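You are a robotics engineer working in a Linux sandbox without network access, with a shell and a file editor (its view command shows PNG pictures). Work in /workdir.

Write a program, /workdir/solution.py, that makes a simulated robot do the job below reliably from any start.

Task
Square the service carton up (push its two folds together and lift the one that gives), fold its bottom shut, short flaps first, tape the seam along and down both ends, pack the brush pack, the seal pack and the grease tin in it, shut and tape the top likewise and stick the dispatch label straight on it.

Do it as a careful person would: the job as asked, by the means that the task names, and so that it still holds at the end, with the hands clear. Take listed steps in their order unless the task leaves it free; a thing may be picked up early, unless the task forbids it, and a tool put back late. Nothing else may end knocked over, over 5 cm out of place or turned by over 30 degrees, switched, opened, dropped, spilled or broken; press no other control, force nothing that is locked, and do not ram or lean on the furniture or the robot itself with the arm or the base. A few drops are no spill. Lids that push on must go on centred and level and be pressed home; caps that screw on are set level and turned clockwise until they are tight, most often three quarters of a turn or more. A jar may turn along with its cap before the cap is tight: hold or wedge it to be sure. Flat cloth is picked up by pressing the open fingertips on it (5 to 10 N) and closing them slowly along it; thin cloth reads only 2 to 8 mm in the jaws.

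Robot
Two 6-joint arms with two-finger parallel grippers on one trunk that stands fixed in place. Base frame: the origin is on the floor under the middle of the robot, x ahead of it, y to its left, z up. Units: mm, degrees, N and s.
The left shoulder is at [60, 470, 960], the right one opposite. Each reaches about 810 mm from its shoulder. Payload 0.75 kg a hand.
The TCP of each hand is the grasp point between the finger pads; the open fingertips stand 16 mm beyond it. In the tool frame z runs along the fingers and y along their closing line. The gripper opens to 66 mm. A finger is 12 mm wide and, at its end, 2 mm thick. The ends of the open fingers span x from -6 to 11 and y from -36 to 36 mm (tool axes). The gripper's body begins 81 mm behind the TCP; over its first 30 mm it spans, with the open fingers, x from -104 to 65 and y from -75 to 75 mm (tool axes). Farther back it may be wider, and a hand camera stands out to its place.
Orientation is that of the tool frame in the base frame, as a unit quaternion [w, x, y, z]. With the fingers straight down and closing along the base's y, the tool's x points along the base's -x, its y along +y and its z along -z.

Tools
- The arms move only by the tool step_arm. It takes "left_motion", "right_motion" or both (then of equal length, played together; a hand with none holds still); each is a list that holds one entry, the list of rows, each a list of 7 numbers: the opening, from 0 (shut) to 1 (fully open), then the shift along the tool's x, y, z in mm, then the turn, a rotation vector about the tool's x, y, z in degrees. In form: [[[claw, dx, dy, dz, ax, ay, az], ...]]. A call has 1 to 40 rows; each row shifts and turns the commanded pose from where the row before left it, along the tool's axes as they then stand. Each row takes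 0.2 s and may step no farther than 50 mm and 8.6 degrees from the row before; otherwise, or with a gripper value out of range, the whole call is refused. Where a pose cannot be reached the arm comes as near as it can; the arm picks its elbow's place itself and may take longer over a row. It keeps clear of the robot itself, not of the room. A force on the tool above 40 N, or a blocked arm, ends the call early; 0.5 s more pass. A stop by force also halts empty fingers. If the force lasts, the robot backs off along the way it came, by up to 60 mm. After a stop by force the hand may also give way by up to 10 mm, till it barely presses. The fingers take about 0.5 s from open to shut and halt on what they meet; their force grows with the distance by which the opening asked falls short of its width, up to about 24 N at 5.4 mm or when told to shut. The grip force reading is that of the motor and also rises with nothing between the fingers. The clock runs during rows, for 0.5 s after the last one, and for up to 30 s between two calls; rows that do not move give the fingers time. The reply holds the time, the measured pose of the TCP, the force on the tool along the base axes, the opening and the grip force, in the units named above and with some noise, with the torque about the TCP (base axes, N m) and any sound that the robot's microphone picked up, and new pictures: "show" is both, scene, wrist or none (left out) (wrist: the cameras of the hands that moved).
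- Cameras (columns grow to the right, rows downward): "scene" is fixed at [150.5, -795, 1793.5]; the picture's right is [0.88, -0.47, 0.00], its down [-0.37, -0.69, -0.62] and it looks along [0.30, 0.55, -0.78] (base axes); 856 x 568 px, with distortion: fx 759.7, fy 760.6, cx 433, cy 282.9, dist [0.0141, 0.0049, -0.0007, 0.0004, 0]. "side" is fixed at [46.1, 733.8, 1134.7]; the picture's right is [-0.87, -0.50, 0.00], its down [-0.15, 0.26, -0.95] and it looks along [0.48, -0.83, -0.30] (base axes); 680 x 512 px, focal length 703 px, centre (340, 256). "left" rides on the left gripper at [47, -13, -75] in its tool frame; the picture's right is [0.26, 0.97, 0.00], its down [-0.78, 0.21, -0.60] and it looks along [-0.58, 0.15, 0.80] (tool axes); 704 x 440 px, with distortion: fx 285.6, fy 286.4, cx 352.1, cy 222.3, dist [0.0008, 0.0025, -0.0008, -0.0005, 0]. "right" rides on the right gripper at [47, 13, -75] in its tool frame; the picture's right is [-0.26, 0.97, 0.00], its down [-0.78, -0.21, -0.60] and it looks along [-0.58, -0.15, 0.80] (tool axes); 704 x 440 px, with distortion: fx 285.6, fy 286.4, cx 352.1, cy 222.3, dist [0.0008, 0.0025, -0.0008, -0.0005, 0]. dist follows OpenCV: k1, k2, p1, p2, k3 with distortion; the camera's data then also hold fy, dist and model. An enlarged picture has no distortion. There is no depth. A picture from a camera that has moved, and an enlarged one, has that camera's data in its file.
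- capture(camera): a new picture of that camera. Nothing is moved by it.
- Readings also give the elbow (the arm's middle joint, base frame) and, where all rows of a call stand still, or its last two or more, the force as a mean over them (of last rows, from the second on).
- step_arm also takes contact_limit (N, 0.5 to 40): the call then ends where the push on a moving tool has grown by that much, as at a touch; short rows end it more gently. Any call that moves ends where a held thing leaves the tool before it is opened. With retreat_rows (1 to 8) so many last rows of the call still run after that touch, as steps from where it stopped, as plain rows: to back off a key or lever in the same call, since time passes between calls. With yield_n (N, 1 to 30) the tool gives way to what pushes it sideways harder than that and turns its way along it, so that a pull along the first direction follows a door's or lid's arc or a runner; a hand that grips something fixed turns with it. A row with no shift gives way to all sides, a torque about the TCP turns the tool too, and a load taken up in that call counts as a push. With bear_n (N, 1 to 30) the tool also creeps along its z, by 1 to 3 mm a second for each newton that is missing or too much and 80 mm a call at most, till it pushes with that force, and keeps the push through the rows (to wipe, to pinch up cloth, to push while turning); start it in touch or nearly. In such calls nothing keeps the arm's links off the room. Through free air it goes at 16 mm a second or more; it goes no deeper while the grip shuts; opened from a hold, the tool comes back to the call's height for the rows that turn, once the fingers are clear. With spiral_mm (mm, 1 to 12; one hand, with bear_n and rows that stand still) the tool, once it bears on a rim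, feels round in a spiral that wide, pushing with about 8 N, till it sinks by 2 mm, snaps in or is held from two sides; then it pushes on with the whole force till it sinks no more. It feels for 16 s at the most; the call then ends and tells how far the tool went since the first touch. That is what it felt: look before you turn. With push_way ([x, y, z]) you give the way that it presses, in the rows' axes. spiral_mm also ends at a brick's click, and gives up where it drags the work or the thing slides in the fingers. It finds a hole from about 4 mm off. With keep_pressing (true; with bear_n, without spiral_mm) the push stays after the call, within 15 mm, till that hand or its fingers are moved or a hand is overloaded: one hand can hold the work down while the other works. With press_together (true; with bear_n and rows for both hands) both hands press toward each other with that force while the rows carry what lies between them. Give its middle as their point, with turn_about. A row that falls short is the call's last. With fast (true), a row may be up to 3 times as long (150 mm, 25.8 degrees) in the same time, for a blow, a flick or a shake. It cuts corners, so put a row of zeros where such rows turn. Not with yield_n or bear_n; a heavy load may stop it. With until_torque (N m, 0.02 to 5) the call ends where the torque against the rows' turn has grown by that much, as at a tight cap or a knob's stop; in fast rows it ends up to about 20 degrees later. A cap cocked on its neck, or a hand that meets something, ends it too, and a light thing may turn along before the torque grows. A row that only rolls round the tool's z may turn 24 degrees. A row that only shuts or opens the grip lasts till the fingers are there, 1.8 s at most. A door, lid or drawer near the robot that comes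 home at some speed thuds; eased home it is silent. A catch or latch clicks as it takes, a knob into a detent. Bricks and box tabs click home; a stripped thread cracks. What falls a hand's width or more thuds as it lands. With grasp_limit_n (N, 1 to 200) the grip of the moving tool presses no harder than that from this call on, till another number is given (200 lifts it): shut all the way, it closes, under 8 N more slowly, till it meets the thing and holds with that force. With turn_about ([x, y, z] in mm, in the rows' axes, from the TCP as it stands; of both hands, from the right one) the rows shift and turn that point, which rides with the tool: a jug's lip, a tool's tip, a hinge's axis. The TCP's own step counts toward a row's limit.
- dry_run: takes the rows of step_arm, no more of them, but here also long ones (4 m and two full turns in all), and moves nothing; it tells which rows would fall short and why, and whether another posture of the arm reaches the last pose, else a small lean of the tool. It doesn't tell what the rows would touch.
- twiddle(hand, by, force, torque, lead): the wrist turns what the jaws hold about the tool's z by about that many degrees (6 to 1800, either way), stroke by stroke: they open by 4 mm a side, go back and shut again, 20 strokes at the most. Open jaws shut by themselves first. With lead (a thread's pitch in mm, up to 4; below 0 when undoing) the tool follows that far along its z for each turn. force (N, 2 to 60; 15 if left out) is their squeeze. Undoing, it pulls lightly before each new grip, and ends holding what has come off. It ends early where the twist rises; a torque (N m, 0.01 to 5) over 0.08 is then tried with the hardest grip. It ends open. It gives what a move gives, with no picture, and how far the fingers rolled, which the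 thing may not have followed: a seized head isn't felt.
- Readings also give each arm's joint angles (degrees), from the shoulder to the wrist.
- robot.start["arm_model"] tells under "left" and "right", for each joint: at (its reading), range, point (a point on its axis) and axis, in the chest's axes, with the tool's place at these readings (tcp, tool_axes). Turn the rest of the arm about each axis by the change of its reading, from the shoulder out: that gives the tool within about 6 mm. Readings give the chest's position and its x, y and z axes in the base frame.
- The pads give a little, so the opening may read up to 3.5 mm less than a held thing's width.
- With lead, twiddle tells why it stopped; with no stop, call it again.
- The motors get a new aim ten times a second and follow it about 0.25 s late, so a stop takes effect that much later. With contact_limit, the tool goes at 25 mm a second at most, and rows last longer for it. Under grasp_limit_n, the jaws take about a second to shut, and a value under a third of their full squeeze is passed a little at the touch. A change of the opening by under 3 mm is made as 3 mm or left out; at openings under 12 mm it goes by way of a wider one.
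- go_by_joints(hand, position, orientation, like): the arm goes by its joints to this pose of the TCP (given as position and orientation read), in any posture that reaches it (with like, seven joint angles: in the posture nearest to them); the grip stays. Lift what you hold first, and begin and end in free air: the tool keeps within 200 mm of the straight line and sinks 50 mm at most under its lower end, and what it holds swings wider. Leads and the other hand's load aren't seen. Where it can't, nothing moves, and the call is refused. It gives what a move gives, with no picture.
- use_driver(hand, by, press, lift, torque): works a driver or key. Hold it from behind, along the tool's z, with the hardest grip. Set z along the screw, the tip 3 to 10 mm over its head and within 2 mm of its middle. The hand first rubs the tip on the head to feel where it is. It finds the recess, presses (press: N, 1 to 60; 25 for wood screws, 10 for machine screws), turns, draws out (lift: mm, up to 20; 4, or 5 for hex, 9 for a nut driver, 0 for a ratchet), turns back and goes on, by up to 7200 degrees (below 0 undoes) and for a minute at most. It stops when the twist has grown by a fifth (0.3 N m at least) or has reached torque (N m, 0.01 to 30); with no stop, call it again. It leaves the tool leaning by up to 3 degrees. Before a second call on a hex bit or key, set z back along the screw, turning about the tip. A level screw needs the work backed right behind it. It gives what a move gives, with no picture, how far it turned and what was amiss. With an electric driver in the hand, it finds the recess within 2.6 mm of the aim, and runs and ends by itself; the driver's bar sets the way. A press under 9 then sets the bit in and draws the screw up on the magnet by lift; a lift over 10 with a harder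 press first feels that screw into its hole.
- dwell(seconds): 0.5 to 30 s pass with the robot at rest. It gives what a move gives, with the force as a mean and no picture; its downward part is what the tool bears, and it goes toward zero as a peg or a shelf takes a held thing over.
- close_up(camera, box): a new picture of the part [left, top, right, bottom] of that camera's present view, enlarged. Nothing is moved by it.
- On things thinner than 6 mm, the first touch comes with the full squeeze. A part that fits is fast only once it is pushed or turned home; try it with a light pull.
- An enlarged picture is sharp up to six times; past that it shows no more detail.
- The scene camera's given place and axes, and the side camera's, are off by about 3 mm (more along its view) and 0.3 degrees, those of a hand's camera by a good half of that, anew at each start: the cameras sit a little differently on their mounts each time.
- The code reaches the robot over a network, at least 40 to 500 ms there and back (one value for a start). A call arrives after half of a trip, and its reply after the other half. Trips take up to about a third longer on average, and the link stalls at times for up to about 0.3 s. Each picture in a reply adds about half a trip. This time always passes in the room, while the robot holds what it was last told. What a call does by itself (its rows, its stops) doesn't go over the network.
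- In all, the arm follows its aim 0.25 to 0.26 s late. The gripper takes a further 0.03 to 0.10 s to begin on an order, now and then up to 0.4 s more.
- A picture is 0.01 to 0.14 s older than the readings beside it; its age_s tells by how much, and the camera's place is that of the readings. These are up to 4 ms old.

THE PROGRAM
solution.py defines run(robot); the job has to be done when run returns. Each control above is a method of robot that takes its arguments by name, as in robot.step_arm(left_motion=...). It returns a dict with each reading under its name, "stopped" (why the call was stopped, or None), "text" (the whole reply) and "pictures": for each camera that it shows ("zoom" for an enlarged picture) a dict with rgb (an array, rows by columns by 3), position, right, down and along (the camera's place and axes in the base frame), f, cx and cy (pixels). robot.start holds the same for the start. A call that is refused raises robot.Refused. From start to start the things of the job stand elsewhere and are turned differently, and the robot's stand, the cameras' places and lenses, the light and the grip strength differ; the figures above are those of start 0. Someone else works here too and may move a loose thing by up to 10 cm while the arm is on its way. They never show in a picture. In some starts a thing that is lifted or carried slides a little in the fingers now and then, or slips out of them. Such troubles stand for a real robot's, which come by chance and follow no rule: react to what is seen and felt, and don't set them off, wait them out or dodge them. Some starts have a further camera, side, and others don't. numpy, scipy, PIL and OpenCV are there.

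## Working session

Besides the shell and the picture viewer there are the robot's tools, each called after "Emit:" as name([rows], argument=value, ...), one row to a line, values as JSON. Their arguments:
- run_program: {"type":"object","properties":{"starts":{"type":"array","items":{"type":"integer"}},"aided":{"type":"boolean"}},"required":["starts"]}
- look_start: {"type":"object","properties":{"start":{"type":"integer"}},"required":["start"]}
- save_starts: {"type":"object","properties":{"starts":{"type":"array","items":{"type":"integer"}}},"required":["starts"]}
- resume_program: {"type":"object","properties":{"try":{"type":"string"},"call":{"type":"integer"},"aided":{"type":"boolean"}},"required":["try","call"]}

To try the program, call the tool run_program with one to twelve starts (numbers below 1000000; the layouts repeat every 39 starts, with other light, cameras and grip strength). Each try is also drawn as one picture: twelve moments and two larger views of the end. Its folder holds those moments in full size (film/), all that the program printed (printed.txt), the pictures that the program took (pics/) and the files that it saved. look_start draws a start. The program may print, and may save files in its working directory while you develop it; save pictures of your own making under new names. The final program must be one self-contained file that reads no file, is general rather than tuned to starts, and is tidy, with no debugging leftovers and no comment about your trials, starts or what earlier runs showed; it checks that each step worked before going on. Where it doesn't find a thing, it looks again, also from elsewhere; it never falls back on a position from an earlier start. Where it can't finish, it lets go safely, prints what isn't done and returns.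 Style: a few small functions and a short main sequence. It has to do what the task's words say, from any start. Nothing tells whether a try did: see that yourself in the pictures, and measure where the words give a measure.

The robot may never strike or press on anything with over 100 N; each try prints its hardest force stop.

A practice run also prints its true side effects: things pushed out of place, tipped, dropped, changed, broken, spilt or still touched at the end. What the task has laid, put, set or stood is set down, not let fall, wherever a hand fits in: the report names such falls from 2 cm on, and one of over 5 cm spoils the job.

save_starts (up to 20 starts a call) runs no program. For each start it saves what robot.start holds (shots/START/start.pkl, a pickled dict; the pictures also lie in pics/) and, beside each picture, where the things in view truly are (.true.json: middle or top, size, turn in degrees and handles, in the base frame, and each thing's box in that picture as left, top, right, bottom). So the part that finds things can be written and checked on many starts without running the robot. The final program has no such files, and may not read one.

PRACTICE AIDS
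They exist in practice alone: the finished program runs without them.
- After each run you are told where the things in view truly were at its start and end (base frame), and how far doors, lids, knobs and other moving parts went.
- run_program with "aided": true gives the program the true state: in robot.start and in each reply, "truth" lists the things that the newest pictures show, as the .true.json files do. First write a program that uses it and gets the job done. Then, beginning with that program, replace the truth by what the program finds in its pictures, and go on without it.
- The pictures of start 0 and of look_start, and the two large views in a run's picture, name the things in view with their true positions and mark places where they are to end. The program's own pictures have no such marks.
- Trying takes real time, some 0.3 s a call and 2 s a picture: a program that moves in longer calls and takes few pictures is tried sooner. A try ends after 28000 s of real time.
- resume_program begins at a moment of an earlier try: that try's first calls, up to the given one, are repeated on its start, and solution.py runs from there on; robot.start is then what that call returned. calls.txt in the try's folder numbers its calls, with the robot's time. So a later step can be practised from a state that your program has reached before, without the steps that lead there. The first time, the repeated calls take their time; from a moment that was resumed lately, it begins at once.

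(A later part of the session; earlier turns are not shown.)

Emit:
run_program(starts=[258,261,264,267,270,273], aided=false)

```text
start 258: the program ran to its end; ended at 1254 s after 410 calls; force stops 12, the hardest at 40 N; side effects: none; picture: runs/114_start258/film.png
truly, at the start (base frame, mm): service carton middle [341.0, -97.0, 742.0], turned -102.0 degrees; brush pack middle [293.0, 130.0, 755.0], turned -103.0 degrees; service carton inside top [298.0, -88.0, 818.0], turned -102.0 degrees; seal pack middle [423.0, 265.0, 753.0], turned 0.0 degrees; grease tin middle [454.0, 364.0, 757.0], turned -72.0 degrees; dispatch label middle [417.0, 146.0, 815.0], turned -108.0 degrees; service carton left wall middle [348.0, -62.0, 748.0], turned to 2.0 degrees (shut 90.0, open 0.0); service carton left top flap middle [431.0, -80.0, 748.0], turned to 0.0 degrees (shut 90.0, open 0.0); service carton left bottom flap middle [265.0, -45.0, 748.0], turned to 0.0 degrees (shut 90.0, open 0.0); service carton front top flap middle [428.0, -115.0, 742.0], turned to 0.0 degrees (shut 90.0, open 0.0); service carton front bottom flap middle [254.0, -79.0, 742.0], turned to 0.0 degrees (shut 90.0, open 0.0); service carton back wall middle [311.0, -244.0, 751.0], turned to 178.0 degrees (shut 90.0, open 0.0); label feeder middle [442.0, 138.0, 777.0], turned -108.0 degrees; service carton back top flap middle [398.0, -262.0, 751.0], turned to 0.0 degrees (shut 90.0, open 0.0); service carton back bottom flap middle [224.0, -226.0, 751.0], turned to 0.0 degrees (shut 90.0, open 0.0); service carton right wall middle [304.0, -278.0, 744.0], turned to 2.0 degrees (shut 90.0, open 0.0)
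truly, at the end (base frame, mm): service carton middle [423.0, -54.0, 853.0], turned -99.0 degrees; brush pack middle [388.0, 375.0, 755.0], turned 90.0 degrees; service carton inside top [366.0, -122.0, 855.0], turned -99.0 degrees; grease tin middle [454.0, 364.0, 757.0], turned -72.0 degrees; dispatch label middle [418.0, 147.0, 815.0], turned -109.0 degrees; service carton left wall middle [410.0, -128.0, 965.0], turned to 88.8 degrees (shut 90.0, open 0.0); service carton left top flap middle [494.0, -142.0, 965.0], turned to -0.0 degrees (shut 90.0, open 0.0); service carton left bottom flap middle [364.0, -120.0, 927.0], turned to 90.0 degrees (shut 90.0, open 0.0); service carton front top flap middle [510.0, -68.0, 853.0], turned to -0.3 degrees (shut 90.0, open 0.0); service carton back wall middle [397.0, -206.0, 854.0], turned to 91.2 degrees (shut 90.0, open 0.0); service carton back top flap middle [485.0, -220.0, 854.0], turned to 0.5 degrees (shut 90.0, open 0.0); service carton front bottom flap middle [366.0, -83.0, 854.0], turned to 90.3 degrees (shut 90.0, open 0.0); service carton back bottom flap middle [354.0, -160.0, 853.0], turned to 90.2 degrees (shut 90.0, open 0.0); label feeder middle [443.0, 139.0, 777.0], turned -109.0 degrees; service carton right bottom flap middle [363.0, -124.0, 780.0], turned to 90.0 degrees (shut 90.0, open 0.0); service carton right wall middle [409.0, -132.0, 742.0], turned to 88.8 degrees (shut 90.0, open 0.0)
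truly, parts that move: service carton left wall turns from 90 (shut) to 0 (open) degrees: 2 at the start, 2 to 128.5 on the way, 88.8 at the end; service carton left top flap turns from 90 (shut) to 0 (open) degrees: 0 at the start, 0 to 0 on the way, -0 at the end; service carton left bottom flap turns from 90 (shut) to 0 (open) degrees: 0 at the start, 0 to 123.7 on the way, 90 at the end; service carton front top flap turns from 90 (shut) to 0 (open) degrees: 0 at the start, -0.3 to 2.9 on the way, -0.3 at the end; service carton front bottom flap turns from 90 (shut) to 0 (open) degrees: 0 at the start, -1.5 to 90.3 on the way, 90.3 at the end; service carton back wall turns from 90 (shut) to 0 (open) degrees: 178 at the start, 51.5 to 178 on the way, 91.2 at the end; service carton back top flap turns from 90 (shut) to 0 (open) degrees: 0 at the start, -1.2 to 1.5 on the way, 0.5 at the end; service carton back bottom flap turns from 90 (shut) to 0 (open) degrees: 0 at the start, -17 to 90.3 on the way, 90.2 at the end
the hands cannot close on the carton; trying again
the hands cannot close on the carton; trying again
the hands cannot close on the carton; trying again
Stopped: the hands cannot close on the carton. Not done: turning the carton over, opening the top wide, packing the brush pack, packing the seal pack, packing the grease tin, sliding the carton back in place, folding the top's short flaps, folding the top's long flaps, taping the top, sticking the label on, drawing the hands back.

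start 261: the program ran to its end; ended at 1810 s after 601 calls; force stops 1, the hardest at 46 N; side effects: none; picture: runs/114_start261/film.png
truly, at the start (base frame, mm): service carton middle [460.0, -240.0, 742.0], turned -61.0 degrees; brush pack middle [408.0, -65.0, 755.0], turned -16.0 degrees; service carton inside top [421.0, -262.0, 818.0], turned -61.0 degrees; seal pack middle [373.0, 60.0, 753.0], turned 151.0 degrees; grease tin middle [398.0, 201.0, 757.0], turned 18.0 degrees; dispatch label middle [601.0, -40.0, 815.0], turned -86.0 degrees; service carton left bottom flap middle [369.0, -251.0, 748.0], turned to 0.0 degrees (shut 90.0, open 0.0); service carton front bottom flap middle [383.0, -283.0, 742.0], turned to 0.0 degrees (shut 90.0, open 0.0); service carton left wall middle [443.0, -209.0, 748.0], turned to 2.0 degrees (shut 90.0, open 0.0); service carton back bottom flap middle [455.0, -414.0, 751.0], turned to 0.0 degrees (shut 90.0, open 0.0); service carton right bottom flap middle [476.0, -443.0, 744.0], turned to -0.0 degrees (shut 90.0, open 0.0); service carton back wall middle [533.0, -371.0, 751.0], turned to 178.0 degrees (shut 90.0, open 0.0); service carton left top flap middle [518.0, -168.0, 748.0], turned to 0.0 degrees (shut 90.0, open 0.0); service carton front top flap middle [538.0, -197.0, 742.0], turned to 0.0 degrees (shut 90.0, open 0.0); service carton back top flap middle [611.0, -328.0, 751.0], turned to 0.0 degrees (shut 90.0, open 0.0); red tape gun middle [526.0, -613.0, 769.0], turned 27.0 degrees
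truly, at the end (base frame, mm): service carton middle [510.0, 154.0, 866.0], turned 74.0 degrees; brush pack middle [490.0, 380.0, 755.0], turned -25.0 degrees; service carton inside top [436.0, 175.0, 911.0], turned 74.0 degrees; seal pack middle [474.0, 323.0, 753.0], turned -113.0 degrees; grease tin middle [561.0, 238.0, 757.0], turned 13.0 degrees; dispatch label middle [601.0, -40.0, 815.0], turned -86.0 degrees; service carton left bottom flap middle [406.0, 70.0, 951.0], turned to -0.8 degrees (shut 90.0, open 0.0); service carton back bottom flap middle [401.0, 191.0, 917.0], turned to 90.1 degrees (shut 90.0, open 0.0); service carton front bottom flap middle [474.0, 165.0, 917.0], turned to 90.1 degrees (shut 90.0, open 0.0); service carton right bottom flap middle [456.0, 249.0, 913.0], turned to 89.8 degrees (shut 90.0, open 0.0); service carton left wall middle [407.0, 70.0, 866.0], turned to 87.7 degrees (shut 90.0, open 0.0); service carton back wall middle [364.0, 202.0, 866.0], turned to 92.3 degrees (shut 90.0, open 0.0); service carton left top flap middle [407.0, 70.0, 782.0], turned to -0.0 degrees (shut 90.0, open 0.0); service carton back top flap middle [363.0, 202.0, 778.0], turned to -1.1 degrees (shut 90.0, open 0.0); service carton front top flap middle [509.0, 155.0, 778.0], turned to 1.6 degrees (shut 90.0, open 0.0); label feeder middle [627.0, -38.0, 777.0], turned -86.0 degrees
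truly, parts that move: service carton left bottom flap turns from 90 (shut) to 0 (open) degrees: 0 at the start, -12.3 to 13 on the way, -0.8 at the end; service carton front bottom flap turns from 90 (shut) to 0 (open) degrees: 0 at the start, 0 to 91.5 on the way, 90.1 at the end; service carton left wall turns from 90 (shut) to 0 (open) degrees: 2 at the start, 2 to 129.7 on the way, 87.7 at the end; service carton back bottom flap turns from 90 (shut) to 0 (open) degrees: 0 at the start, -14.3 to 91 on the way, 90.1 at the end; service carton right bottom flap turns from 90 (shut) to 0 (open) degrees: -0 at the start, -0 to 131 on the way, 89.8 at the end; service carton back wall turns from 90 (shut) to 0 (open) degrees: 178 at the start, 50.3 to 178 on the way, 92.3 at the end; service carton left top flap turns from 90 (shut) to 0 (open) degrees: 0 at the start, 0 to 0 on the way, -0 at the end; service carton front top flap turns from 90 (shut) to 0 (open) degrees: 0 at the start, -7.5 to 13.1 on the way, 1.6 at the end
a move was stopped: stopped in row 5 (right hand): the arm was blocked (hand on the other arm); the commanded pose is now the measured one; trying again
the right arm cannot reach [ 471.  -60. 1104.]; trying again
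a move was refused: it found no way there; nothing moved; trying again
Stopped: a move was stopped: stopped in row 2 (left hand): the force on the tool passed its limit at 46 N (the readings are from after the stop); the commanded pose is now the measured one. Not done: taping the bottom, turning the carton over, opening the top wide, packing the brush pack, packing the seal pack, packing the grease tin, sliding the carton back in place, folding the top's short flaps, folding the top's long flaps, taping the top, sticking the label on, drawing the hands back.

start 264: the program ran to its end; ended at 2459 s after 783 calls; force stops 0; side effects: none; picture: runs/114_start264/film.png
truly, at the start (base frame, mm): service carton middle [503.0, -165.0, 742.0], turned -107.0 degrees; brush pack middle [454.0, 67.0, 755.0], turned 150.0 degrees; service carton inside top [460.0, -152.0, 818.0], turned -107.0 degrees; seal pack middle [477.0, 187.0, 753.0], turned 5.0 degrees; grease tin middle [456.0, 291.0, 757.0], turned 162.0 degrees; dispatch label middle [582.0, 97.0, 815.0], turned -94.0 degrees; service carton left bottom flap middle [432.0, -107.0, 748.0], turned to 0.0 degrees (shut 90.0, open 0.0); service carton front bottom flap middle [418.0, -139.0, 742.0], turned to 0.0 degrees (shut 90.0, open 0.0); label feeder middle [608.0, 95.0, 777.0], turned -94.0 degrees; service carton back bottom flap middle [373.0, -282.0, 751.0], turned to 0.0 degrees (shut 90.0, open 0.0); service carton right bottom flap middle [367.0, -317.0, 744.0], turned to -0.0 degrees (shut 90.0, open 0.0); service carton left wall middle [513.0, -132.0, 748.0], turned to 2.0 degrees (shut 90.0, open 0.0); service carton back wall middle [458.0, -308.0, 751.0], turned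 to 178.0 degrees (shut 90.0, open 0.0); service carton right wall middle [448.0, -342.0, 744.0], turned to 2.0 degrees (shut 90.0, open 0.0)
truly, at the end (base frame, mm): service carton middle [420.0, -114.0, 792.0], turned -10.0 degrees; brush pack middle [347.0, -159.0, 762.0], turned -101.0 degrees; service carton inside top [407.0, -190.0, 748.0], turned -10.0 degrees; seal pack middle [478.0, -170.0, 760.0], turned 80.0 degrees; grease tin middle [413.0, -159.0, 760.0], turned -18.0 degrees; dispatch label middle [400.0, -159.0, 845.0], turned -101.0 degrees
truly, parts that move: service carton left bottom flap turns from 90 (shut) to 0 (open) degrees: 0 at the start, 0 to 122.4 on the way, 89.7 at the end; service carton front bottom flap turns from 90 (shut) to 0 (open) degrees: 0 at the start, -1.5 to 90.3 on the way, 90 at the end; service carton back bottom flap turns from 90 (shut) to 0 (open) degrees: 0 at the start, -17.5 to 90.3 on the way, 90 at the end; service carton right bottom flap turns from 90 (shut) to 0 (open) degrees: -0 at the start, -0 to 129.5 on the way, 89.7 at the end; service carton left wall turns from 90 (shut) to 0 (open) degrees: 2 at the start, 2 to 130.6 on the way, 89.5 at the end; service carton back wall turns from 90 (shut) to 0 (open) degrees: 178 at the start, 49.4 to 178 on the way, 90.5 at the end; service carton right wall turns from 90 (shut) to 0 (open) degrees: 2 at the start, 2 to 130.6 on the way, 89.5 at the end; service carton left top flap turns from 90 (shut) to 0 (open) degrees: 0 at the start, 0 to 136.6 on the way, 90 at the end
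The carton is packed, taped and labelled.

start 267: the program ran to its end; ended at 2736 s after 847 calls; force stops 0; side effects: none; picture: runs/114_start267/film.png
truly, at the start (base frame, mm): service carton middle [440.0, -225.0, 742.0], turned -90.0 degrees; brush pack middle [419.0, 194.0, 755.0], turned -172.0 degrees; service carton inside top [395.0, -225.0, 818.0], turned -90.0 degrees; seal pack middle [297.0, 142.0, 753.0], turned -98.0 degrees; grease tin middle [467.0, 108.0, 757.0], turned 23.0 degrees; dispatch label middle [490.0, 0.0, 815.0], turned -90.0 degrees; service carton back bottom flap middle [351.0, -375.0, 751.0], turned to 0.0 degrees (shut 90.0, open 0.0); service carton back wall middle [440.0, -375.0, 751.0], turned to 178.0 degrees (shut 90.0, open 0.0); service carton right bottom flap middle [355.0, -410.0, 744.0], turned to -0.0 degrees (shut 90.0, open 0.0); service carton right wall middle [440.0, -410.0, 744.0], turned to 2.0 degrees (shut 90.0, open 0.0); service carton front bottom flap middle [351.0, -225.0, 742.0], turned to 0.0 degrees (shut 90.0, open 0.0); service carton left bottom flap middle [355.0, -190.0, 748.0], turned to 0.0 degrees (shut 90.0, open 0.0); service carton left wall middle [440.0, -190.0, 748.0], turned to 2.0 degrees (shut 90.0, open 0.0); service carton back top flap middle [529.0, -375.0, 751.0], turned to 0.0 degrees (shut 90.0, open 0.0); service carton right top flap middle [525.0, -410.0, 744.0], turned to -0.0 degrees (shut 90.0, open 0.0); service carton front top flap middle [529.0, -225.0, 742.0], turned to 0.0 degrees (shut 90.0, open 0.0)
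truly, at the end (base frame, mm): service carton middle [375.0, -107.0, 792.0], turned -4.0 degrees; brush pack middle [310.0, -152.0, 762.0], turned 82.0 degrees; service carton inside top [369.0, -183.0, 748.0], turned -4.0 degrees; seal pack middle [440.0, -162.0, 760.0], turned -96.0 degrees; grease tin middle [375.0, -152.0, 760.0], turned 166.0 degrees; dispatch label middle [366.0, -150.0, 845.0], turned -95.0 degrees
truly, parts that move: service carton back bottom flap turns from 90 (shut) to 0 (open) degrees: 0 at the start, -16.5 to 90.4 on the way, 90 at the end; service carton back wall turns from 90 (shut) to 0 (open) degrees: 178 at the start, 49.8 to 178 on the way, 91 at the end; service carton right bottom flap turns from 90 (shut) to 0 (open) degrees: -0 at the start, -0 to 133.2 on the way, 89.7 at the end; service carton right wall turns from 90 (shut) to 0 (open) degrees: 2 at the start, 2 to 130.2 on the way, 89 at the end; service carton front bottom flap turns from 90 (shut) to 0 (open) degrees: 0 at the start, -1.5 to 90.3 on the way, 90 at the end; service carton left bottom flap turns from 90 (shut) to 0 (open) degrees: 0 at the start, 0 to 125.1 on the way, 89.7 at the end; service carton left wall turns from 90 (shut) to 0 (open) degrees: 2 at the start, 2 to 130.2 on the way, 89 at the end; service carton back top flap turns from 90 (shut) to 0 (open) degrees: 0 at the start, -49.4 to 90.3 on the way, 90.1 at the end
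the brush pack has been moved; trying again
The carton is packed, taped and labelled.

start 270: the program ran to its end; ended at 2781 s after 821 calls; force stops 0; side effects: none; picture: runs/114_start270/film.png
truly, at the start (base frame, mm): service carton middle [380.0, -224.0, 742.0], turned -65.0 degrees; brush pack middle [374.0, -37.0, 755.0], turned -7.0 degrees; service carton inside top [339.0, -242.0, 818.0], turned -65.0 degrees; seal pack middle [332.0, 87.0, 753.0], turned 139.0 degrees; grease tin middle [341.0, 264.0, 757.0], turned -160.0 degrees; dispatch label middle [460.0, 98.0, 815.0], turned -99.0 degrees; service carton back wall middle [443.0, -360.0, 751.0], turned to 178.0 degrees (shut 90.0, open 0.0); service carton back top flap middle [523.0, -323.0, 751.0], turned to 0.0 degrees (shut 90.0, open 0.0); service carton right wall middle [458.0, -392.0, 744.0], turned to 2.0 degrees (shut 90.0, open 0.0); service carton right top flap middle [535.0, -356.0, 744.0], turned to -0.0 degrees (shut 90.0, open 0.0); service carton back bottom flap middle [362.0, -397.0, 751.0], turned to 0.0 degrees (shut 90.0, open 0.0); service carton right bottom flap middle [380.0, -427.0, 744.0], turned to -0.0 degrees (shut 90.0, open 0.0); service carton front top flap middle [461.0, -187.0, 742.0], turned to 0.0 degrees (shut 90.0, open 0.0); service carton left wall middle [365.0, -192.0, 748.0], turned to 2.0 degrees (shut 90.0, open 0.0); service carton left top flap middle [442.0, -156.0, 748.0], turned to 0.0 degrees (shut 90.0, open 0.0); label feeder middle [486.0, 94.0, 777.0], turned -99.0 degrees
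truly, at the end (base frame, mm): service carton middle [351.0, -95.0, 792.0], turned -4.0 degrees; brush pack middle [283.0, -143.0, 762.0], turned -92.0 degrees; service carton inside top [346.0, -171.0, 748.0], turned -4.0 degrees; seal pack middle [413.0, -152.0, 760.0], turned 85.0 degrees; grease tin middle [348.0, -138.0, 760.0], turned 166.0 degrees; dispatch label middle [341.0, -141.0, 845.0], turned -93.0 degrees
truly, parts that move: service carton back wall turns from 90 (shut) to 0 (open) degrees: 178 at the start, 54.6 to 178 on the way, 91.1 at the end; service carton back top flap turns from 90 (shut) to 0 (open) degrees: 0 at the start, -47.8 to 90.3 on the way, 90.1 at the end; service carton right wall turns from 90 (shut) to 0 (open) degrees: 2 at the start, 2 to 125.4 on the way, 88.9 at the end; service carton right top flap turns from 90 (shut) to 0 (open) degrees: -0 at the start, -0 to 125 on the way, 90 at the end; service carton back bottom flap turns from 90 (shut) to 0 (open) degrees: 0 at the start, -16.7 to 90.3 on the way, 90 at the end; service carton right bottom flap turns from 90 (shut) to 0 (open) degrees: -0 at the start, -0 to 131.1 on the way, 89.7 at the end; service carton front top flap turns from 90 (shut) to 0 (open) degrees: 0 at the start, -58 to 90.3 on the way, 90.3 at the end; service carton left wall turns from 90 (shut) to 0 (open) degrees: 2 at the start, 2 to 125.4 on the way, 88.9 at the end
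The carton is packed, taped and labelled.

start 273: the program ran to its end; ended at 2923 s after 920 calls; force stops 0; side effects: none; picture: runs/114_start273/film.png
truly, at the start (base frame, mm): service carton middle [490.0, -75.0, 742.0], turned -90.0 degrees; brush pack middle [547.0, 288.0, 755.0], turned 131.0 degrees; service carton inside top [445.0, -75.0, 818.0], turned -90.0 degrees; seal pack middle [437.0, 189.0, 753.0], turned -103.0 degrees; grease tin middle [390.0, 94.0, 757.0], turned -34.0 degrees; dispatch label middle [540.0, 150.0, 815.0], turned -90.0 degrees; service carton front bottom flap middle [401.0, -75.0, 742.0], turned to 0.0 degrees (shut 90.0, open 0.0); service carton left bottom flap middle [405.0, -40.0, 748.0], turned to 0.0 degrees (shut 90.0, open 0.0); service carton back bottom flap middle [401.0, -225.0, 751.0], turned to 0.0 degrees (shut 90.0, open 0.0); label feeder middle [566.0, 150.0, 777.0], turned -90.0 degrees; service carton right bottom flap middle [405.0, -260.0, 744.0], turned to -0.0 degrees (shut 90.0, open 0.0); service carton left wall middle [490.0, -40.0, 748.0], turned to 2.0 degrees (shut 90.0, open 0.0); service carton back wall middle [490.0, -225.0, 751.0], turned to 178.0 degrees (shut 90.0, open 0.0); service carton right wall middle [490.0, -260.0, 744.0], turned to 2.0 degrees (shut 90.0, open 0.0); service carton left top flap middle [575.0, -40.0, 748.0], turned to 0.0 degrees (shut 90.0, open 0.0); service carton front top flap middle [579.0, -75.0, 742.0], turned to 0.0 degrees (shut 90.0, open 0.0)
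truly, at the end (base frame, mm): service carton middle [409.0, -92.0, 792.0], turned -17.0 degrees; brush pack middle [327.0, -124.0, 762.0], turned -105.0 degrees; service carton inside top [386.0, -165.0, 748.0], turned -17.0 degrees; seal pack middle [458.0, -156.0, 760.0], turned -107.0 degrees; grease tin middle [395.0, -131.0, 760.0], turned -19.0 degrees; dispatch label middle [386.0, -140.0, 845.0], turned -108.0 degrees
truly, parts that move: service carton front bottom flap turns from 90 (shut) to 0 (open) degrees: 0 at the start, -1.5 to 90.4 on the way, 90 at the end; service carton left bottom flap turns from 90 (shut) to 0 (open) degrees: 0 at the start, 0 to 124.7 on the way, 89.7 at the end; service carton back bottom flap turns from 90 (shut) to 0 (open) degrees: 0 at the start, -17.6 to 90.4 on the way, 90 at the end; service carton right bottom flap turns from 90 (shut) to 0 (open) degrees: -0 at the start, -0 to 134.6 on the way, 89.7 at the end; service carton left wall turns from 90 (shut) to 0 (open) degrees: 2 at the start, 2 to 129.2 on the way, 89.4 at the end; service carton back wall turns from 90 (shut) to 0 (open) degrees: 178 at the start, 50.8 to 178 on the way, 90.6 at the end; service carton right wall turns from 90 (shut) to 0 (open) degrees: 2 at the start, 2 to 129.2 on the way, 89.4 at the end; service carton left top flap turns from 90 (shut) to 0 (open) degrees: 0 at the start, 0 to 140 on the way, 90 at the end
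a move was stopped: stopped in row 4 (left hand): the held thing left the tool; the commanded pose is now the measured one; trying again
the grease tin is not in the hand; trying again
the grease tin has got out of reach; trying again
The carton is packed, taped and labelled.
```

```bash
cd /workdir && ls runs | tail -8 && ls runs/114_start258 runs/114_start261 && cat runs/114_start258/printed.txt && cat runs/114_start261/printed.txt && wc -l src/*.py
```

```text
112_start255
113_start218
114_start258
114_start261
114_start264
114_start267
114_start270
114_start273
runs/114_start258:
calls.txt
film
film.png
pics
printed.txt
solution.py

runs/114_start261:
calls.txt
film
film.png
pics
printed.txt
solution.py
the hands cannot close on the carton; trying again
the hands cannot close on the carton; trying again
the hands cannot close on the carton; trying again
Stopped: the hands cannot close on the carton. Not done: turning the carton over, opening the top wide, packing the brush pack, packing the seal pack, packing the grease tin, sliding the carton back in place, folding the top's short flaps, folding the top's long flaps, taping the top, sticking the label on, drawing the hands back.
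a move was stopped: stopped in row 5 (right hand): the arm was blocked (hand on the other arm); the commanded pose is now the measured one; trying again
the right arm cannot reach [ 471.  -60. 1104.]; trying again
a move was refused: it found no way there; nothing moved; trying again
Stopped: a move was stopped: stopped in row 2 (left hand): the force on the tool passed its limit at 46 N (the readings are from after the stop); the commanded pose is now the measured one. Not done: taping the bottom, turning the carton over, opening the top wide, packing the brush pack, packing the seal pack, packing the grease tin, sliding the carton back in place, folding the top's short flaps, folding the top's long flaps, taping the top, sticking the label on, drawing the hands back.
  136 src/a_kin.py
   88 src/b_cam.py
   92 src/c_fit.py
  252 src/d_rig.py
  128 src/e_things.py
  134 src/f_survey.py
  107 src/g_carton.py
   98 src/h_site.py
  110 src/i_packs.py
  218 src/j_square.py
  100 src/k_close.py
  165 src/k_tape.py
   68 src/l_turn.py
  111 src/m_fill.py
   83 src/n_label.py
   56 src/y_main.py
   11 src/z_run.py
 1957 total
```

```bash
cd /workdir && cat src/l_turn.py
```

```text
# ---------------------------------------------------------------- turning over and opening the top

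def carry(rig, start, goal, rolls, grip):
    """Take the carton between the open hands, and set it down at the goal, rolled from one angle to the other."""
    def hands(k, *how):
        return squeezing(start + k * (goal - start), rolls[0] + k * (rolls[1] - rolls[0]), grip, *how)

    def both(*poses):
        return dict(zip(rig.arms, map(list, zip(*poses))))

    for arm, pose in zip(rig.arms.values(), hands(0, 30, 25)):
        arm.opening = 66
        rig.hover(arm, *pose[:2], True)
    for force in (15, 10, 5):       # the arms' errors may add so much to the squeeze that it stops them
        if not rig.move(40, 30, **both(hands(0, 0, 15), hands(0), hands(0, 0, 0, force))):
            break
    else:
        raise Failed("the hands cannot close on the carton")
    rig.go(80, 30, **both(*[hands(k, 30, 0, force) for k in np.linspace(0, 1, 10)]))
    stopped = rig.move(30, **both(hands(1, 0, 0, force)))       # if it has sagged in the hands, it meets the table early
    lift = rig.right.p[2] - hands(1)[1][0][2] if stopped else 0
    rig.move(40, 30, **both(hands(1, lift), hands(1, lift, 15), hands(1, 30, 25)))


def best_grip(rig, bench, start, goal, rolls, grip):
    """The room that the hands have for carry if they shift their grip along the carton, and its arguments."""
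    grips = [grip + off * X for off in (0, -25, 25, -50, 50)]
    rooms = [min(13 - abs(g[0]) / 7, *(squeezing_room(rig, bench, *hold, g, bench.at) for hold in zip((start, goal), rolls)))
             for g in grips]
    swept = np.r_[patch((start + goal) / 2, 270, 160, 30), patch(goal, 230, 160)]
    return min(max(rooms), bench.gap(swept, bench.at)), (start, goal, rolls, grips[np.argmax(rooms)])


def recentre(rig, bench):
    """Carry the carton back if it has slid to where the arms have too little room, unless spread flaps bar the way."""
    box = bench.box
    score = (site_score if box.height == ON_FLAPS else working_room)(rig, bench, box)
    if score < 0 and min(box.flaps.values()) > (-30 if box.height == ON_FLAPS else -16):
        goal = box.moved(choose_site(rig, bench, box.height))
        room, how = best_grip(rig, bench, box.pose, goal.pose, [box.roll] * 2, box.grip)
        if room > -3 and site_score(rig, bench, goal) > score + 5:
            carry(rig, *how)
            bench.box = goal
            look_at_box(rig, bench, rig.left, rig.right)


def quarter_turns(rig, bench):
    """The arguments of carry that lay the carton on one end, and those that stand it on its bottom from there."""
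    box, upright = bench.box, Box(choose_site(rig, bench, ON_BOTTOM, -160), ON_BOTTOM)     # leaves room to hand packs on
    rests = [V(x, y, 175) for x in range(340, 421, 20) for y in (-130, -165, -195, -215) if x > bench.edge + 60]
    plans = [(best_grip(rig, bench, box.pose, rest, (180, 180 + turn), box.grip),
              best_grip(rig, bench, rest, upright.pose, (180 + turn, 180 + 2 * turn), upright.grip))
             for rest in rests for turn in (90, -90)]
    return [how for _, how in max(plans, key=lambda plan: sorted(room for room, _ in plan))]


def turn_over(rig, bench):
    """Stand the carton on its bottom, in two quarter turns."""
    if bench.box and bench.box.height == ON_FLAPS:
        first, bench.second_turn = quarter_turns(rig, bench)
        carry(rig, *first)
        bench.box = None
    if not bench.box:
        carry(rig, *bench.second_turn)
        bench.box = Box(bench.second_turn[1], ON_BOTTOM)
    look_at_box(rig, bench, rig.left, rig.right)
```

View /workdir/runs/114_start258/film.png

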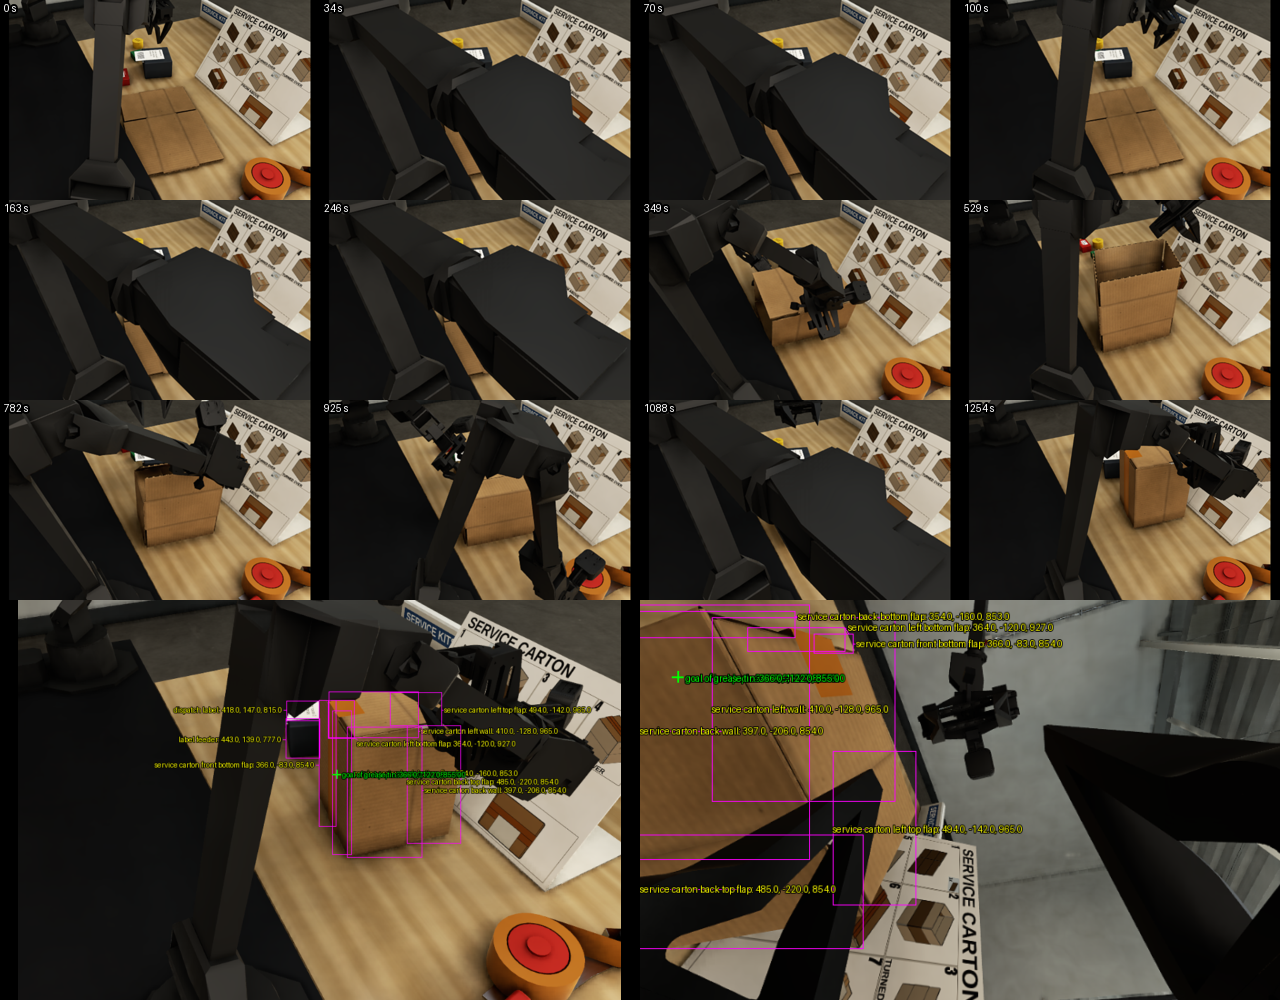

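```bash
cd /workdir && tail -32 runs/114_start258/calls.txt | cut -c1-260; cat src/h_site.py
```

```text
379 1196.0 s step_arm
380 1197.6 s step_arm
381 1198.6 s step_arm
382 1201.4 s step_arm
383 1202.2 s step_arm
384 1205.4 s step_arm
385 1206.2 s step_arm
386 1207.0 s step_arm
387 1210.2 s step_arm
388 1211.9 s step_arm
389 1214.0 s step_arm
390 1216.2 s step_arm
391 1217.8 s step_arm
392 1218.8 s step_arm
393 1222.0 s step_arm
394 1223.6 s step_arm
395 1224.5 s step_arm
396 1227.3 s step_arm
397 1228.1 s step_arm
398 1231.4 s step_arm
399 1232.2 s step_arm
400 1233.0 s step_arm
401 1236.2 s step_arm
402 1238.0 s step_arm
403 1240.1 s step_arm
404 1242.3 s step_arm
405 1243.9 s step_arm
406 1244.9 s step_arm
407 1248.3 s step_arm
408 1249.8 s step_arm
409 1250.8 s step_arm
410 1253.6 s step_arm
# ---------------------------------------------------------------- poses at the upright carton

ROLLER, GRIP = V(141.5, -50.5, 0), V(-36, -17.5, -8)       # in the tape gun's own axes
HOLD = rot(Y * -37) @ DOWN                                  # the hand's axes in those of the gun


def gun_axes(box, lean):
    return rot(box.l * -lean) @ np.stack([-Z, -box.u, -box.l], 1)


def gun_pose(box, s, z, lean, hold=HOLD, grip=GRIP):
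    """Hand pose that has the gun's roller over the seam at s, z, with the handle leant toward the robot."""
    G = gun_axes(box, lean)
    return box.at(s, 0, z) + G @ (grip - ROLLER), G @ hold


def gun_turn(arm, box, count, hold=HOLD, grip=GRIP):
    """Joint angles that turn the gun about its roller, over the near edge, into the other posture of the wrist."""
    ends = [arm.solve(*gun_pose(box, 108, 44, lean, hold, grip), lean > 0) for lean in (0, near_lean(box) - 10)]
    return [arm.bring(q, box.at(108, 0, 44), hold.T @ (ROLLER - grip)) for q in np.linspace(*ends, count)]


def stretch(box):
    """How far the left wrist has to go from its shoulder to work at the carton's left side."""
    return norm((box.at(0, 220) - SHOULDER["left"])[:2])


def by_stretch(box, usual, far):
    """The left arm gets to a carton that is far off only with its hand lying flatter and held nearer."""
    return np.interp(stretch(box), (575, 610), (usual, far))


def holding(box, turn=-35, force=0, tilts=(43, 50), u=19, l=29, z=0):
    """The open left hand on the shut long flaps, its far finger at u, l; as it stands, one finger is on each flap."""
    R = tool(aim(box.heading - 180 + turn, by_stretch(box, *tilts)), x=-Z)
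    return *tip(box.at(u, l, z + 7), R, 34), -force * Z


def aside(box, force=0, z=0):
    """The left hand on the left long flap alone, out of the tape gun's way."""
    return holding(box, -80, force, (45, 57), -20, 62, z)


def backing(box, away=0):
    """The open left hand against the carton's left wall."""
    return holding(box, -90, 0, (60 if box.height == ON_FLAPS else 45, 60), by_stretch(box, -34, -14), 82 + away, away - 25)


def squeezing(pose, roll, grip, lift=0, away=0, force=0):
    """Both open hands on the carton's long sides; it stands upright at roll 0, and on its top flaps at 180.

    Only the ends of the finger pads hold on card, so the hands stay nearly square to the sides."""
    M, (c, s) = rot(Z * pose[2]) @ rot(Y * roll), cs(roll)
    middle = V(*pose[:2], TABLE + 111 * abs(s) + max(54 * c, -126 * c) + lift) + M @ grip
    up = M[:, 2] * np.sign(grip[2])
    return [(*tip(middle + (79 + away) * out, tool(-out - .14 * up, x=-up)), -force * out) for out in (-M[:, 1], M[:, 1])]


def squeezing_room(rig, bench, pose, roll, grip, *kinds):
    """Least room, in degrees and millimetres, that the arms have in this hold."""
    rooms = []
    for arm, (p, R, _) in zip(rig.arms.values(), squeezing(pose, roll, grip, away=8)):
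        wrist = p - 200 * R[:, 2] - SHOULDER[arm.side]
        hand = hand_points(p, R, 66)
        rooms += [slack(arm.solve(p, R, True)), (norm(wrist[:2]) - 160) / 3, bench.gap(hand, *kinds), slab_gap(hand) - 28]
    return min(rooms)


def working_room(rig, bench, box):
    """How much room the arms have, in degrees and millimetres, to shut and tape the carton at this place."""
    near, far = gun_pose(box, 112, -36, near_lean(box)), gun_pose(box, -136, 26, 0)
    joints = [rig.left.solve(*holding(box)[:2]), rig.left.solve(*aside(box)[:2]), rig.right.solve(*near, True),
              rig.right.solve(*gun_pose(box, 100, 13, -3), False)]
    gun = box.at(-140, 0, -40) + (GUN.faces.reshape(-1, 3) - 29 * Z - ROLLER) @ gun_axes(box, 0).T
    lever = norm((far[0] - SHOULDER["right"])[:2])      # the shoulder cannot bear the gun much beyond 600 mm
    return min(*map(ease, joints), *map(slack, gun_turn(rig.right, box, 5)), (606 - lever) / 3,
               rig.right.spare(*far) + 3, rig.left.spare(*holding(box)[:2]), (606 - stretch(box)) / 2,
               bench.gap(np.r_[patch(box.pose, 220, 150), gun]) - 8, bench.gap(hand_points(*near)) + 10,
               box.pose[0] - bench.edge - 80)


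def site_score(rig, bench, box):
    """The same, with the room to take the carton between the hands there."""
    squeeze = max(squeezing_room(rig, bench, box.pose, box.roll, box.grip + off * X) for off in (-50, 0, 50))
    return min(working_room(rig, bench, box), squeeze)


def near_lean(box):
    return 76 if box.height == ON_FLAPS else 69


def choose_site(rig, bench, height, leftmost=-130):
    """The best place and heading for the upright carton."""
    headings = (163, 169) if height == ON_FLAPS else (163, 169, 174)
    boxes = [Box(pose, height) for pose in itertools.product(range(330, 421, 10), range(leftmost, -221, -15), headings)]
    return max(boxes, key=lambda box: site_score(rig, bench, box) - 3 * (box.heading > 170)).pose
```

```bash
cd /workdir && cat src/d_rig.py
```

```text
# ---------------------------------------------------------------- the robot

OTHER = {"left": "right", "right": "left"}
DOWN = tool(-Z, x=-X)
PARK = V(-75, -25, 115, 0, 80, 0)
HOVER = 1050        # a hand at this height passes over everything


class Arm:
    """What is known of one arm. Poses are true ones: its errors are taken out on the way to the robot."""

    def __init__(self, side):
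        self.side, self.error, self.opening = side, np.zeros(9), 66
        self.lag, self.push = np.zeros(6), np.zeros(3)
        self.taken_at = None        # the joint angles with which it took what it holds

    def read(self, reply):
        w, *xyz = reply[self.side + "_orientation"]
        self.reading = ik_near(self.side, V(*reply[self.side + "_position"]), Rotation.from_quat([*xyz, w]).as_matrix(),
                               np.delete(reply[self.side + "_joint angles"], 2))
        self.width = reply[self.side + "_width"]
        self.p, self.R = self.place(self.reading + self.error[:6])

    def place(self, q):
        p, R = fk(self.side, q)
        return p + self.error[6:], R

    def solve(self, p, R, flip=None):
        """Joint angles for a pose; unless flip is given, in the wrist's plain posture if that has room."""
        q = ik(self.side, p - self.error[6:], R, flip)
        if flip is None and (abs(q[3]) > 130 or abs(q[5]) > 167):
            return max(q, self.solve(p, R, True), key=lambda q: -np.abs(q[3::2]).max())
        return q

    def spare(self, p, R):
        """By how many millimetres the arm could stretch beyond this pose."""
        return 602.5 - norm(p - self.error[6:] - 200 * R[:, 2] - SHOULDER[self.side])

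    def reaches(self, p, R, flip=None, margin=4):
        wrist = (p - 200 * R[:, 2] - SHOULDER[self.side])[:2]
        return ease(self.solve(p, R, flip)) > margin and norm(wrist) > 200

    def ease_along(self, poses, flip):
        """The least ease of the joints on the way through these poses."""
        joints = [self.solve(*poses[0][:2], flip)]
        for p, R, *_ in poses[1:]:
            joints.append(ik_near(self.side, p - self.error[6:], R, joints[-1]))
        return min(map(ease, joints)) if all(q[4] * joints[0][4] > 0 for q in joints) else -9

    def bring(self, q, goal, point=0 * Z):
        """Joint angles with the wrist's ones as in q that have a point of the hand at the goal, or as near as may be."""
        q = q.copy()
        for _ in range(6):
            axes, points, p, R = chain(self.side, q)
            p = p + R @ point
            step = np.linalg.solve(np.cross(axes, p - points)[:3].T, goal - self.error[6:] - p)
            q[:3] += np.clip(np.degrees(step), -8, 8)
            q[2] = max(q[2], 24)
        return q

    def ascent(self, q, height):
        """Joint angles that take the hand up from q, unturned unless the wrist would get into trouble."""
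        (p, R), joints = self.place(q), [q]
        while p[2] < height - 1:
            p, last = V(*p[:2], min(p[2] + 15, height)), joints[-1]
            while ik(self.side, p - self.error[6:], R)[2] < min(30, last[2]):
                p = p + 2 * unit((SHOULDER[self.side] - p + 200 * R[:, 2]) * V(1, 1, 0))
            q = ik_near(self.side, p - self.error[6:], R, last)
            if ease(q) < min(ease(last), 7) or np.abs(q - last).max() > 10 or q[4] * last[4] < 0:
                q = self.bring(last, p)
                R = self.place(q)[1]
            joints.append(q)
        return joints

    def anchor(self):
        """Take the place where the arm has got to as the one it was sent to."""
        self.q = self.reading + self.error[:6]
        self.sent = self.command()

    def command(self):
        """Pose to ask for, so that the soft, rubbing joints reach q and press with the push."""
        axes, points, p, _ = chain(self.side, self.q)
        give = np.degrees(np.cross(axes, p - points) @ self.push / 1000 / STIFFNESS)
        return fk(self.side, self.q - self.error[:6] + self.lag + give)

    def row(self, p, R, push):
        short = max(0, -self.spare(p, R))
        q = ik_near(self.side, p - self.error[6:] + short * unit(SHOULDER[self.side] - p + 200 * R[:, 2]), R, self.q)
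        if short > 25 or slack(q) < -6 or np.abs(q - self.q).max() > 40:
            raise Failed(f"the {self.side} arm cannot reach {p.round()}")
        self.lag = np.clip(self.lag + (q - self.q) * FRICTION / .12, -FRICTION, FRICTION)
        self.q, self.push = q, push
        (p0, R0), (p1, R1) = self.sent, self.command()
        shift, turn = R0.T @ (p1 - p0), rotvec(R0.T @ R1)
        shift, turn = shift * min(1, 49.5 / (norm(shift) + 1e-9)), turn * min(1, 8.5 / (norm(turn) + 1e-9))
        self.sent = p0 + R0 @ shift, R0 @ rot(turn)
        return [float(v) for v in (min(self.opening / 66, 1), *shift, *turn)]


class Rig:
    """The two arms and their cameras."""

    def __init__(self, robot):
        self.robot, self.heard = robot, ""
        self.errors = {"left": np.zeros(15), "right": np.zeros(15), "scene": np.zeros(6)}
        self.arms = {side: Arm(side) for side in SHOULDER}
        self.left, self.right = self.arms["left"], self.arms["right"]
        self.scene = View("scene", robot.capture(camera="scene")["pictures"]["scene"])
        self.reply = robot.start
        self.set_errors(self.errors)

    def set_errors(self, errors):
        self.errors = errors
        self.scene.correct(errors)
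        for side, arm in self.arms.items():
            arm.error = errors[side][6:]
            arm.read(self.reply)
            arm.anchor()

    def call(self, name, **arguments):
        try:
            self.reply = getattr(self.robot, name)(**arguments)
        except self.robot.Refused as refusal:
            raise Failed(f"a move was refused: {refusal}")
        self.heard += "".join(line for line in self.reply["text"].splitlines() if "heard" in line)
        for arm in self.arms.values():
            arm.read(self.reply)
        return self.reply["stopped"] or ("out of reach" if "out of reach" in self.reply["text"] else None)

    def move(self, speed=150, turn=40, touching=False, left=None, right=None, **options):
        """Go through goals (p, R, push in N, opening in mm; the last two may be left out), both hands in step.

        Tells why it stopped early, if it did."""
        paths = {arm: path if isinstance(path, list) else [path]
                 for arm, path in ((self.left, left), (self.right, right)) if path is not None}
        rows = {arm: [] for arm in paths}
        for arm in paths:
            if not touching and not arm.push.any():
                arm.anchor()
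        for goals in zip(*paths.values()):
            legs = []
            for arm, (p, R, *rest) in zip(paths, goals):
                p0, R0 = arm.place(arm.q)
                push, arm.opening = rest + [0 * Z, arm.opening][len(rest):]
                legs.append((arm, p0, p - p0, R0, rotvec(R0.T @ R), arm.push, push - arm.push))
            n = int(max(max(norm(dp) / min(speed / 5, 28), norm(dr) / min(turn / 5, 6), norm(df) / 4)
                        for _, _, dp, _, dr, _, df in legs)) + 1
            for k in np.arange(1, n + 1) / n:
                for arm, p0, dp, R0, dr, f0, df in legs:
                    rows[arm].append(arm.row(p0 + k * dp, R0 @ rot(k * dr), f0 + k * df))
        for i in range(0, len(rows[arm]), 40):
            stopped = self.call("step_arm", **{a.side + "_motion": [r[i:i + 40]] for a, r in rows.items()}, **options)
            if stopped:
                for arm in paths:
                    arm.lag, arm.push = np.zeros(6), np.zeros(3)
                    arm.anchor()
                return stopped

    def go(self, *arguments, **options):
        """A move that has to run to its end."""
        stopped = self.move(*arguments, **options)
        if stopped:
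            raise Failed(f"a move was stopped: {stopped}")

    def grip(self, arm, width, force=200):
        arm.opening = width
        self.call("step_arm", **{arm.side + "_motion": [[[width / 66, 0, 0, 0, 0, 0, 0]] * 5]}, grasp_limit_n=force)

    def release(self, arm, by):
        arm.taken_at = None
        self.grip(arm, min(66, arm.width + by))

    def trace(self, arm, joints, speed=150):
        self.go(speed, **{arm.side: [arm.place(q) for q in joints]})

    def follow(self, arm, joints, speed=250):
        """Go through joint angles; where the wrist passes its straight posture, it has to hop by its joints."""
        bent = [q for q in joints if abs(q[4]) > 7 or q is joints[-1]]
        before = [q for q in bent if q[4] * arm.q[4] > 0]
        if before:
            self.trace(arm, before, speed)
        if len(before) < len(bent):
            q = bent[len(before)] - arm.error[:6]
            p, R = fk(arm.side, q)
            self.call("go_by_joints", hand=arm.side, position=p.tolist(), like=np.insert(q, 2, 0).tolist(),
                      orientation=np.roll(Rotation.from_matrix(R).as_quat(), 1).tolist())
            arm.lag = np.zeros(6)
            self.trace(arm, bent[len(before):], speed)

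    def swing(self, arm, goal, speed=250):
        """Go to these joint angles by the shortest way, with the hand held up on the way."""
        start, climb, joints = arm.reading + arm.error[:6], arm.place(goal)[0][2] - arm.p[2], []
        for k in np.linspace(0, 1, int(np.abs(goal - start).max() / 3) + 2)[1:]:
            q = start + k * (goal - start)
            while arm.place(q)[0][2] < arm.p[2] + k * climb - 1:
                q[1] -= .2
            joints.append(q)
        self.follow(arm, joints, speed)

    def park(self, *arms):
        for arm in arms:
            if np.abs(arm.q - PARK).max() > 5:
                self.rise(arm)
                self.swing(arm, PARK)

    def rise(self, arm, height=HOVER, speed=150):
        if arm.p[2] < height - 10:
            self.trace(arm, arm.ascent(arm.reading + arm.error[:6], height)[1:], speed)

    def hover(self, arm, p, R, flip=None, height=HOVER):
        """Take the hand up, over, and down to a pose in the open."""
        self.rise(arm, height)
        way = arm.ascent(arm.solve(p, R, flip), height)[::-1]
        self.swing(arm, way[0])
        self.trace(arm, way)
        if norm(arm.p - p) > 5:
            self.go(**{arm.side: (p, R)})

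    def touch(self, arm, p, R, depth=14):
        """Go down through a pose till the hand meets something; tells how far above the pose that was."""
        self.go(**{arm.side: (p + 14 * Z, R)}, speed=80)
        for _ in range(4):      # the joints' friction may pass for a touch, so go on till the hand gets no farther
            before = arm.p[2]
            if not self.move(25, contact_limit=10, **{arm.side: (p - depth * Z, R)}):
                raise Failed(f"the {arm.side} hand touched nothing")
            if arm.p[2] > before - 2:
                break
        return arm.p[2] - p[2]

    def view(self, arm):
        """A picture from the hand's camera."""
        self.call("dwell", seconds=.5)
        picture = self.robot.capture(camera=arm.side)["pictures"][arm.side]
        return View(arm.side, picture, arm.reading).correct(self.errors)

    def overview(self, centre=None, size=500):
        """A picture from the fixed camera, enlarged about a point if one is given."""
        if centre is None:
            return View("scene", self.robot.capture(camera="scene")["pictures"]["scene"]).correct(self.errors)
        frame = V(*self.scene.rgb.shape[1::-1])
        half = frame * min(.5, size * self.scene.K[0, 0] / norm(centre - self.scene.p) / frame[1] / 2)
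        middle = np.clip(self.scene.project(centre), half, frame - half)
        box = [int(v) for v in (*(middle - half), *(middle + half))]
        return View("scene", self.robot.close_up(camera="scene", box=box)["pictures"]["zoom"]).correct(self.errors)


def eye(place, target, roll=0):
    """Hand pose that has its camera at that place, with the target in view beyond the fingers."""
    R = tool(target - place, x=-X) @ rot(Z * roll) @ rot(Y * 25)
    return place - R @ V(47, 0, -75), R
```

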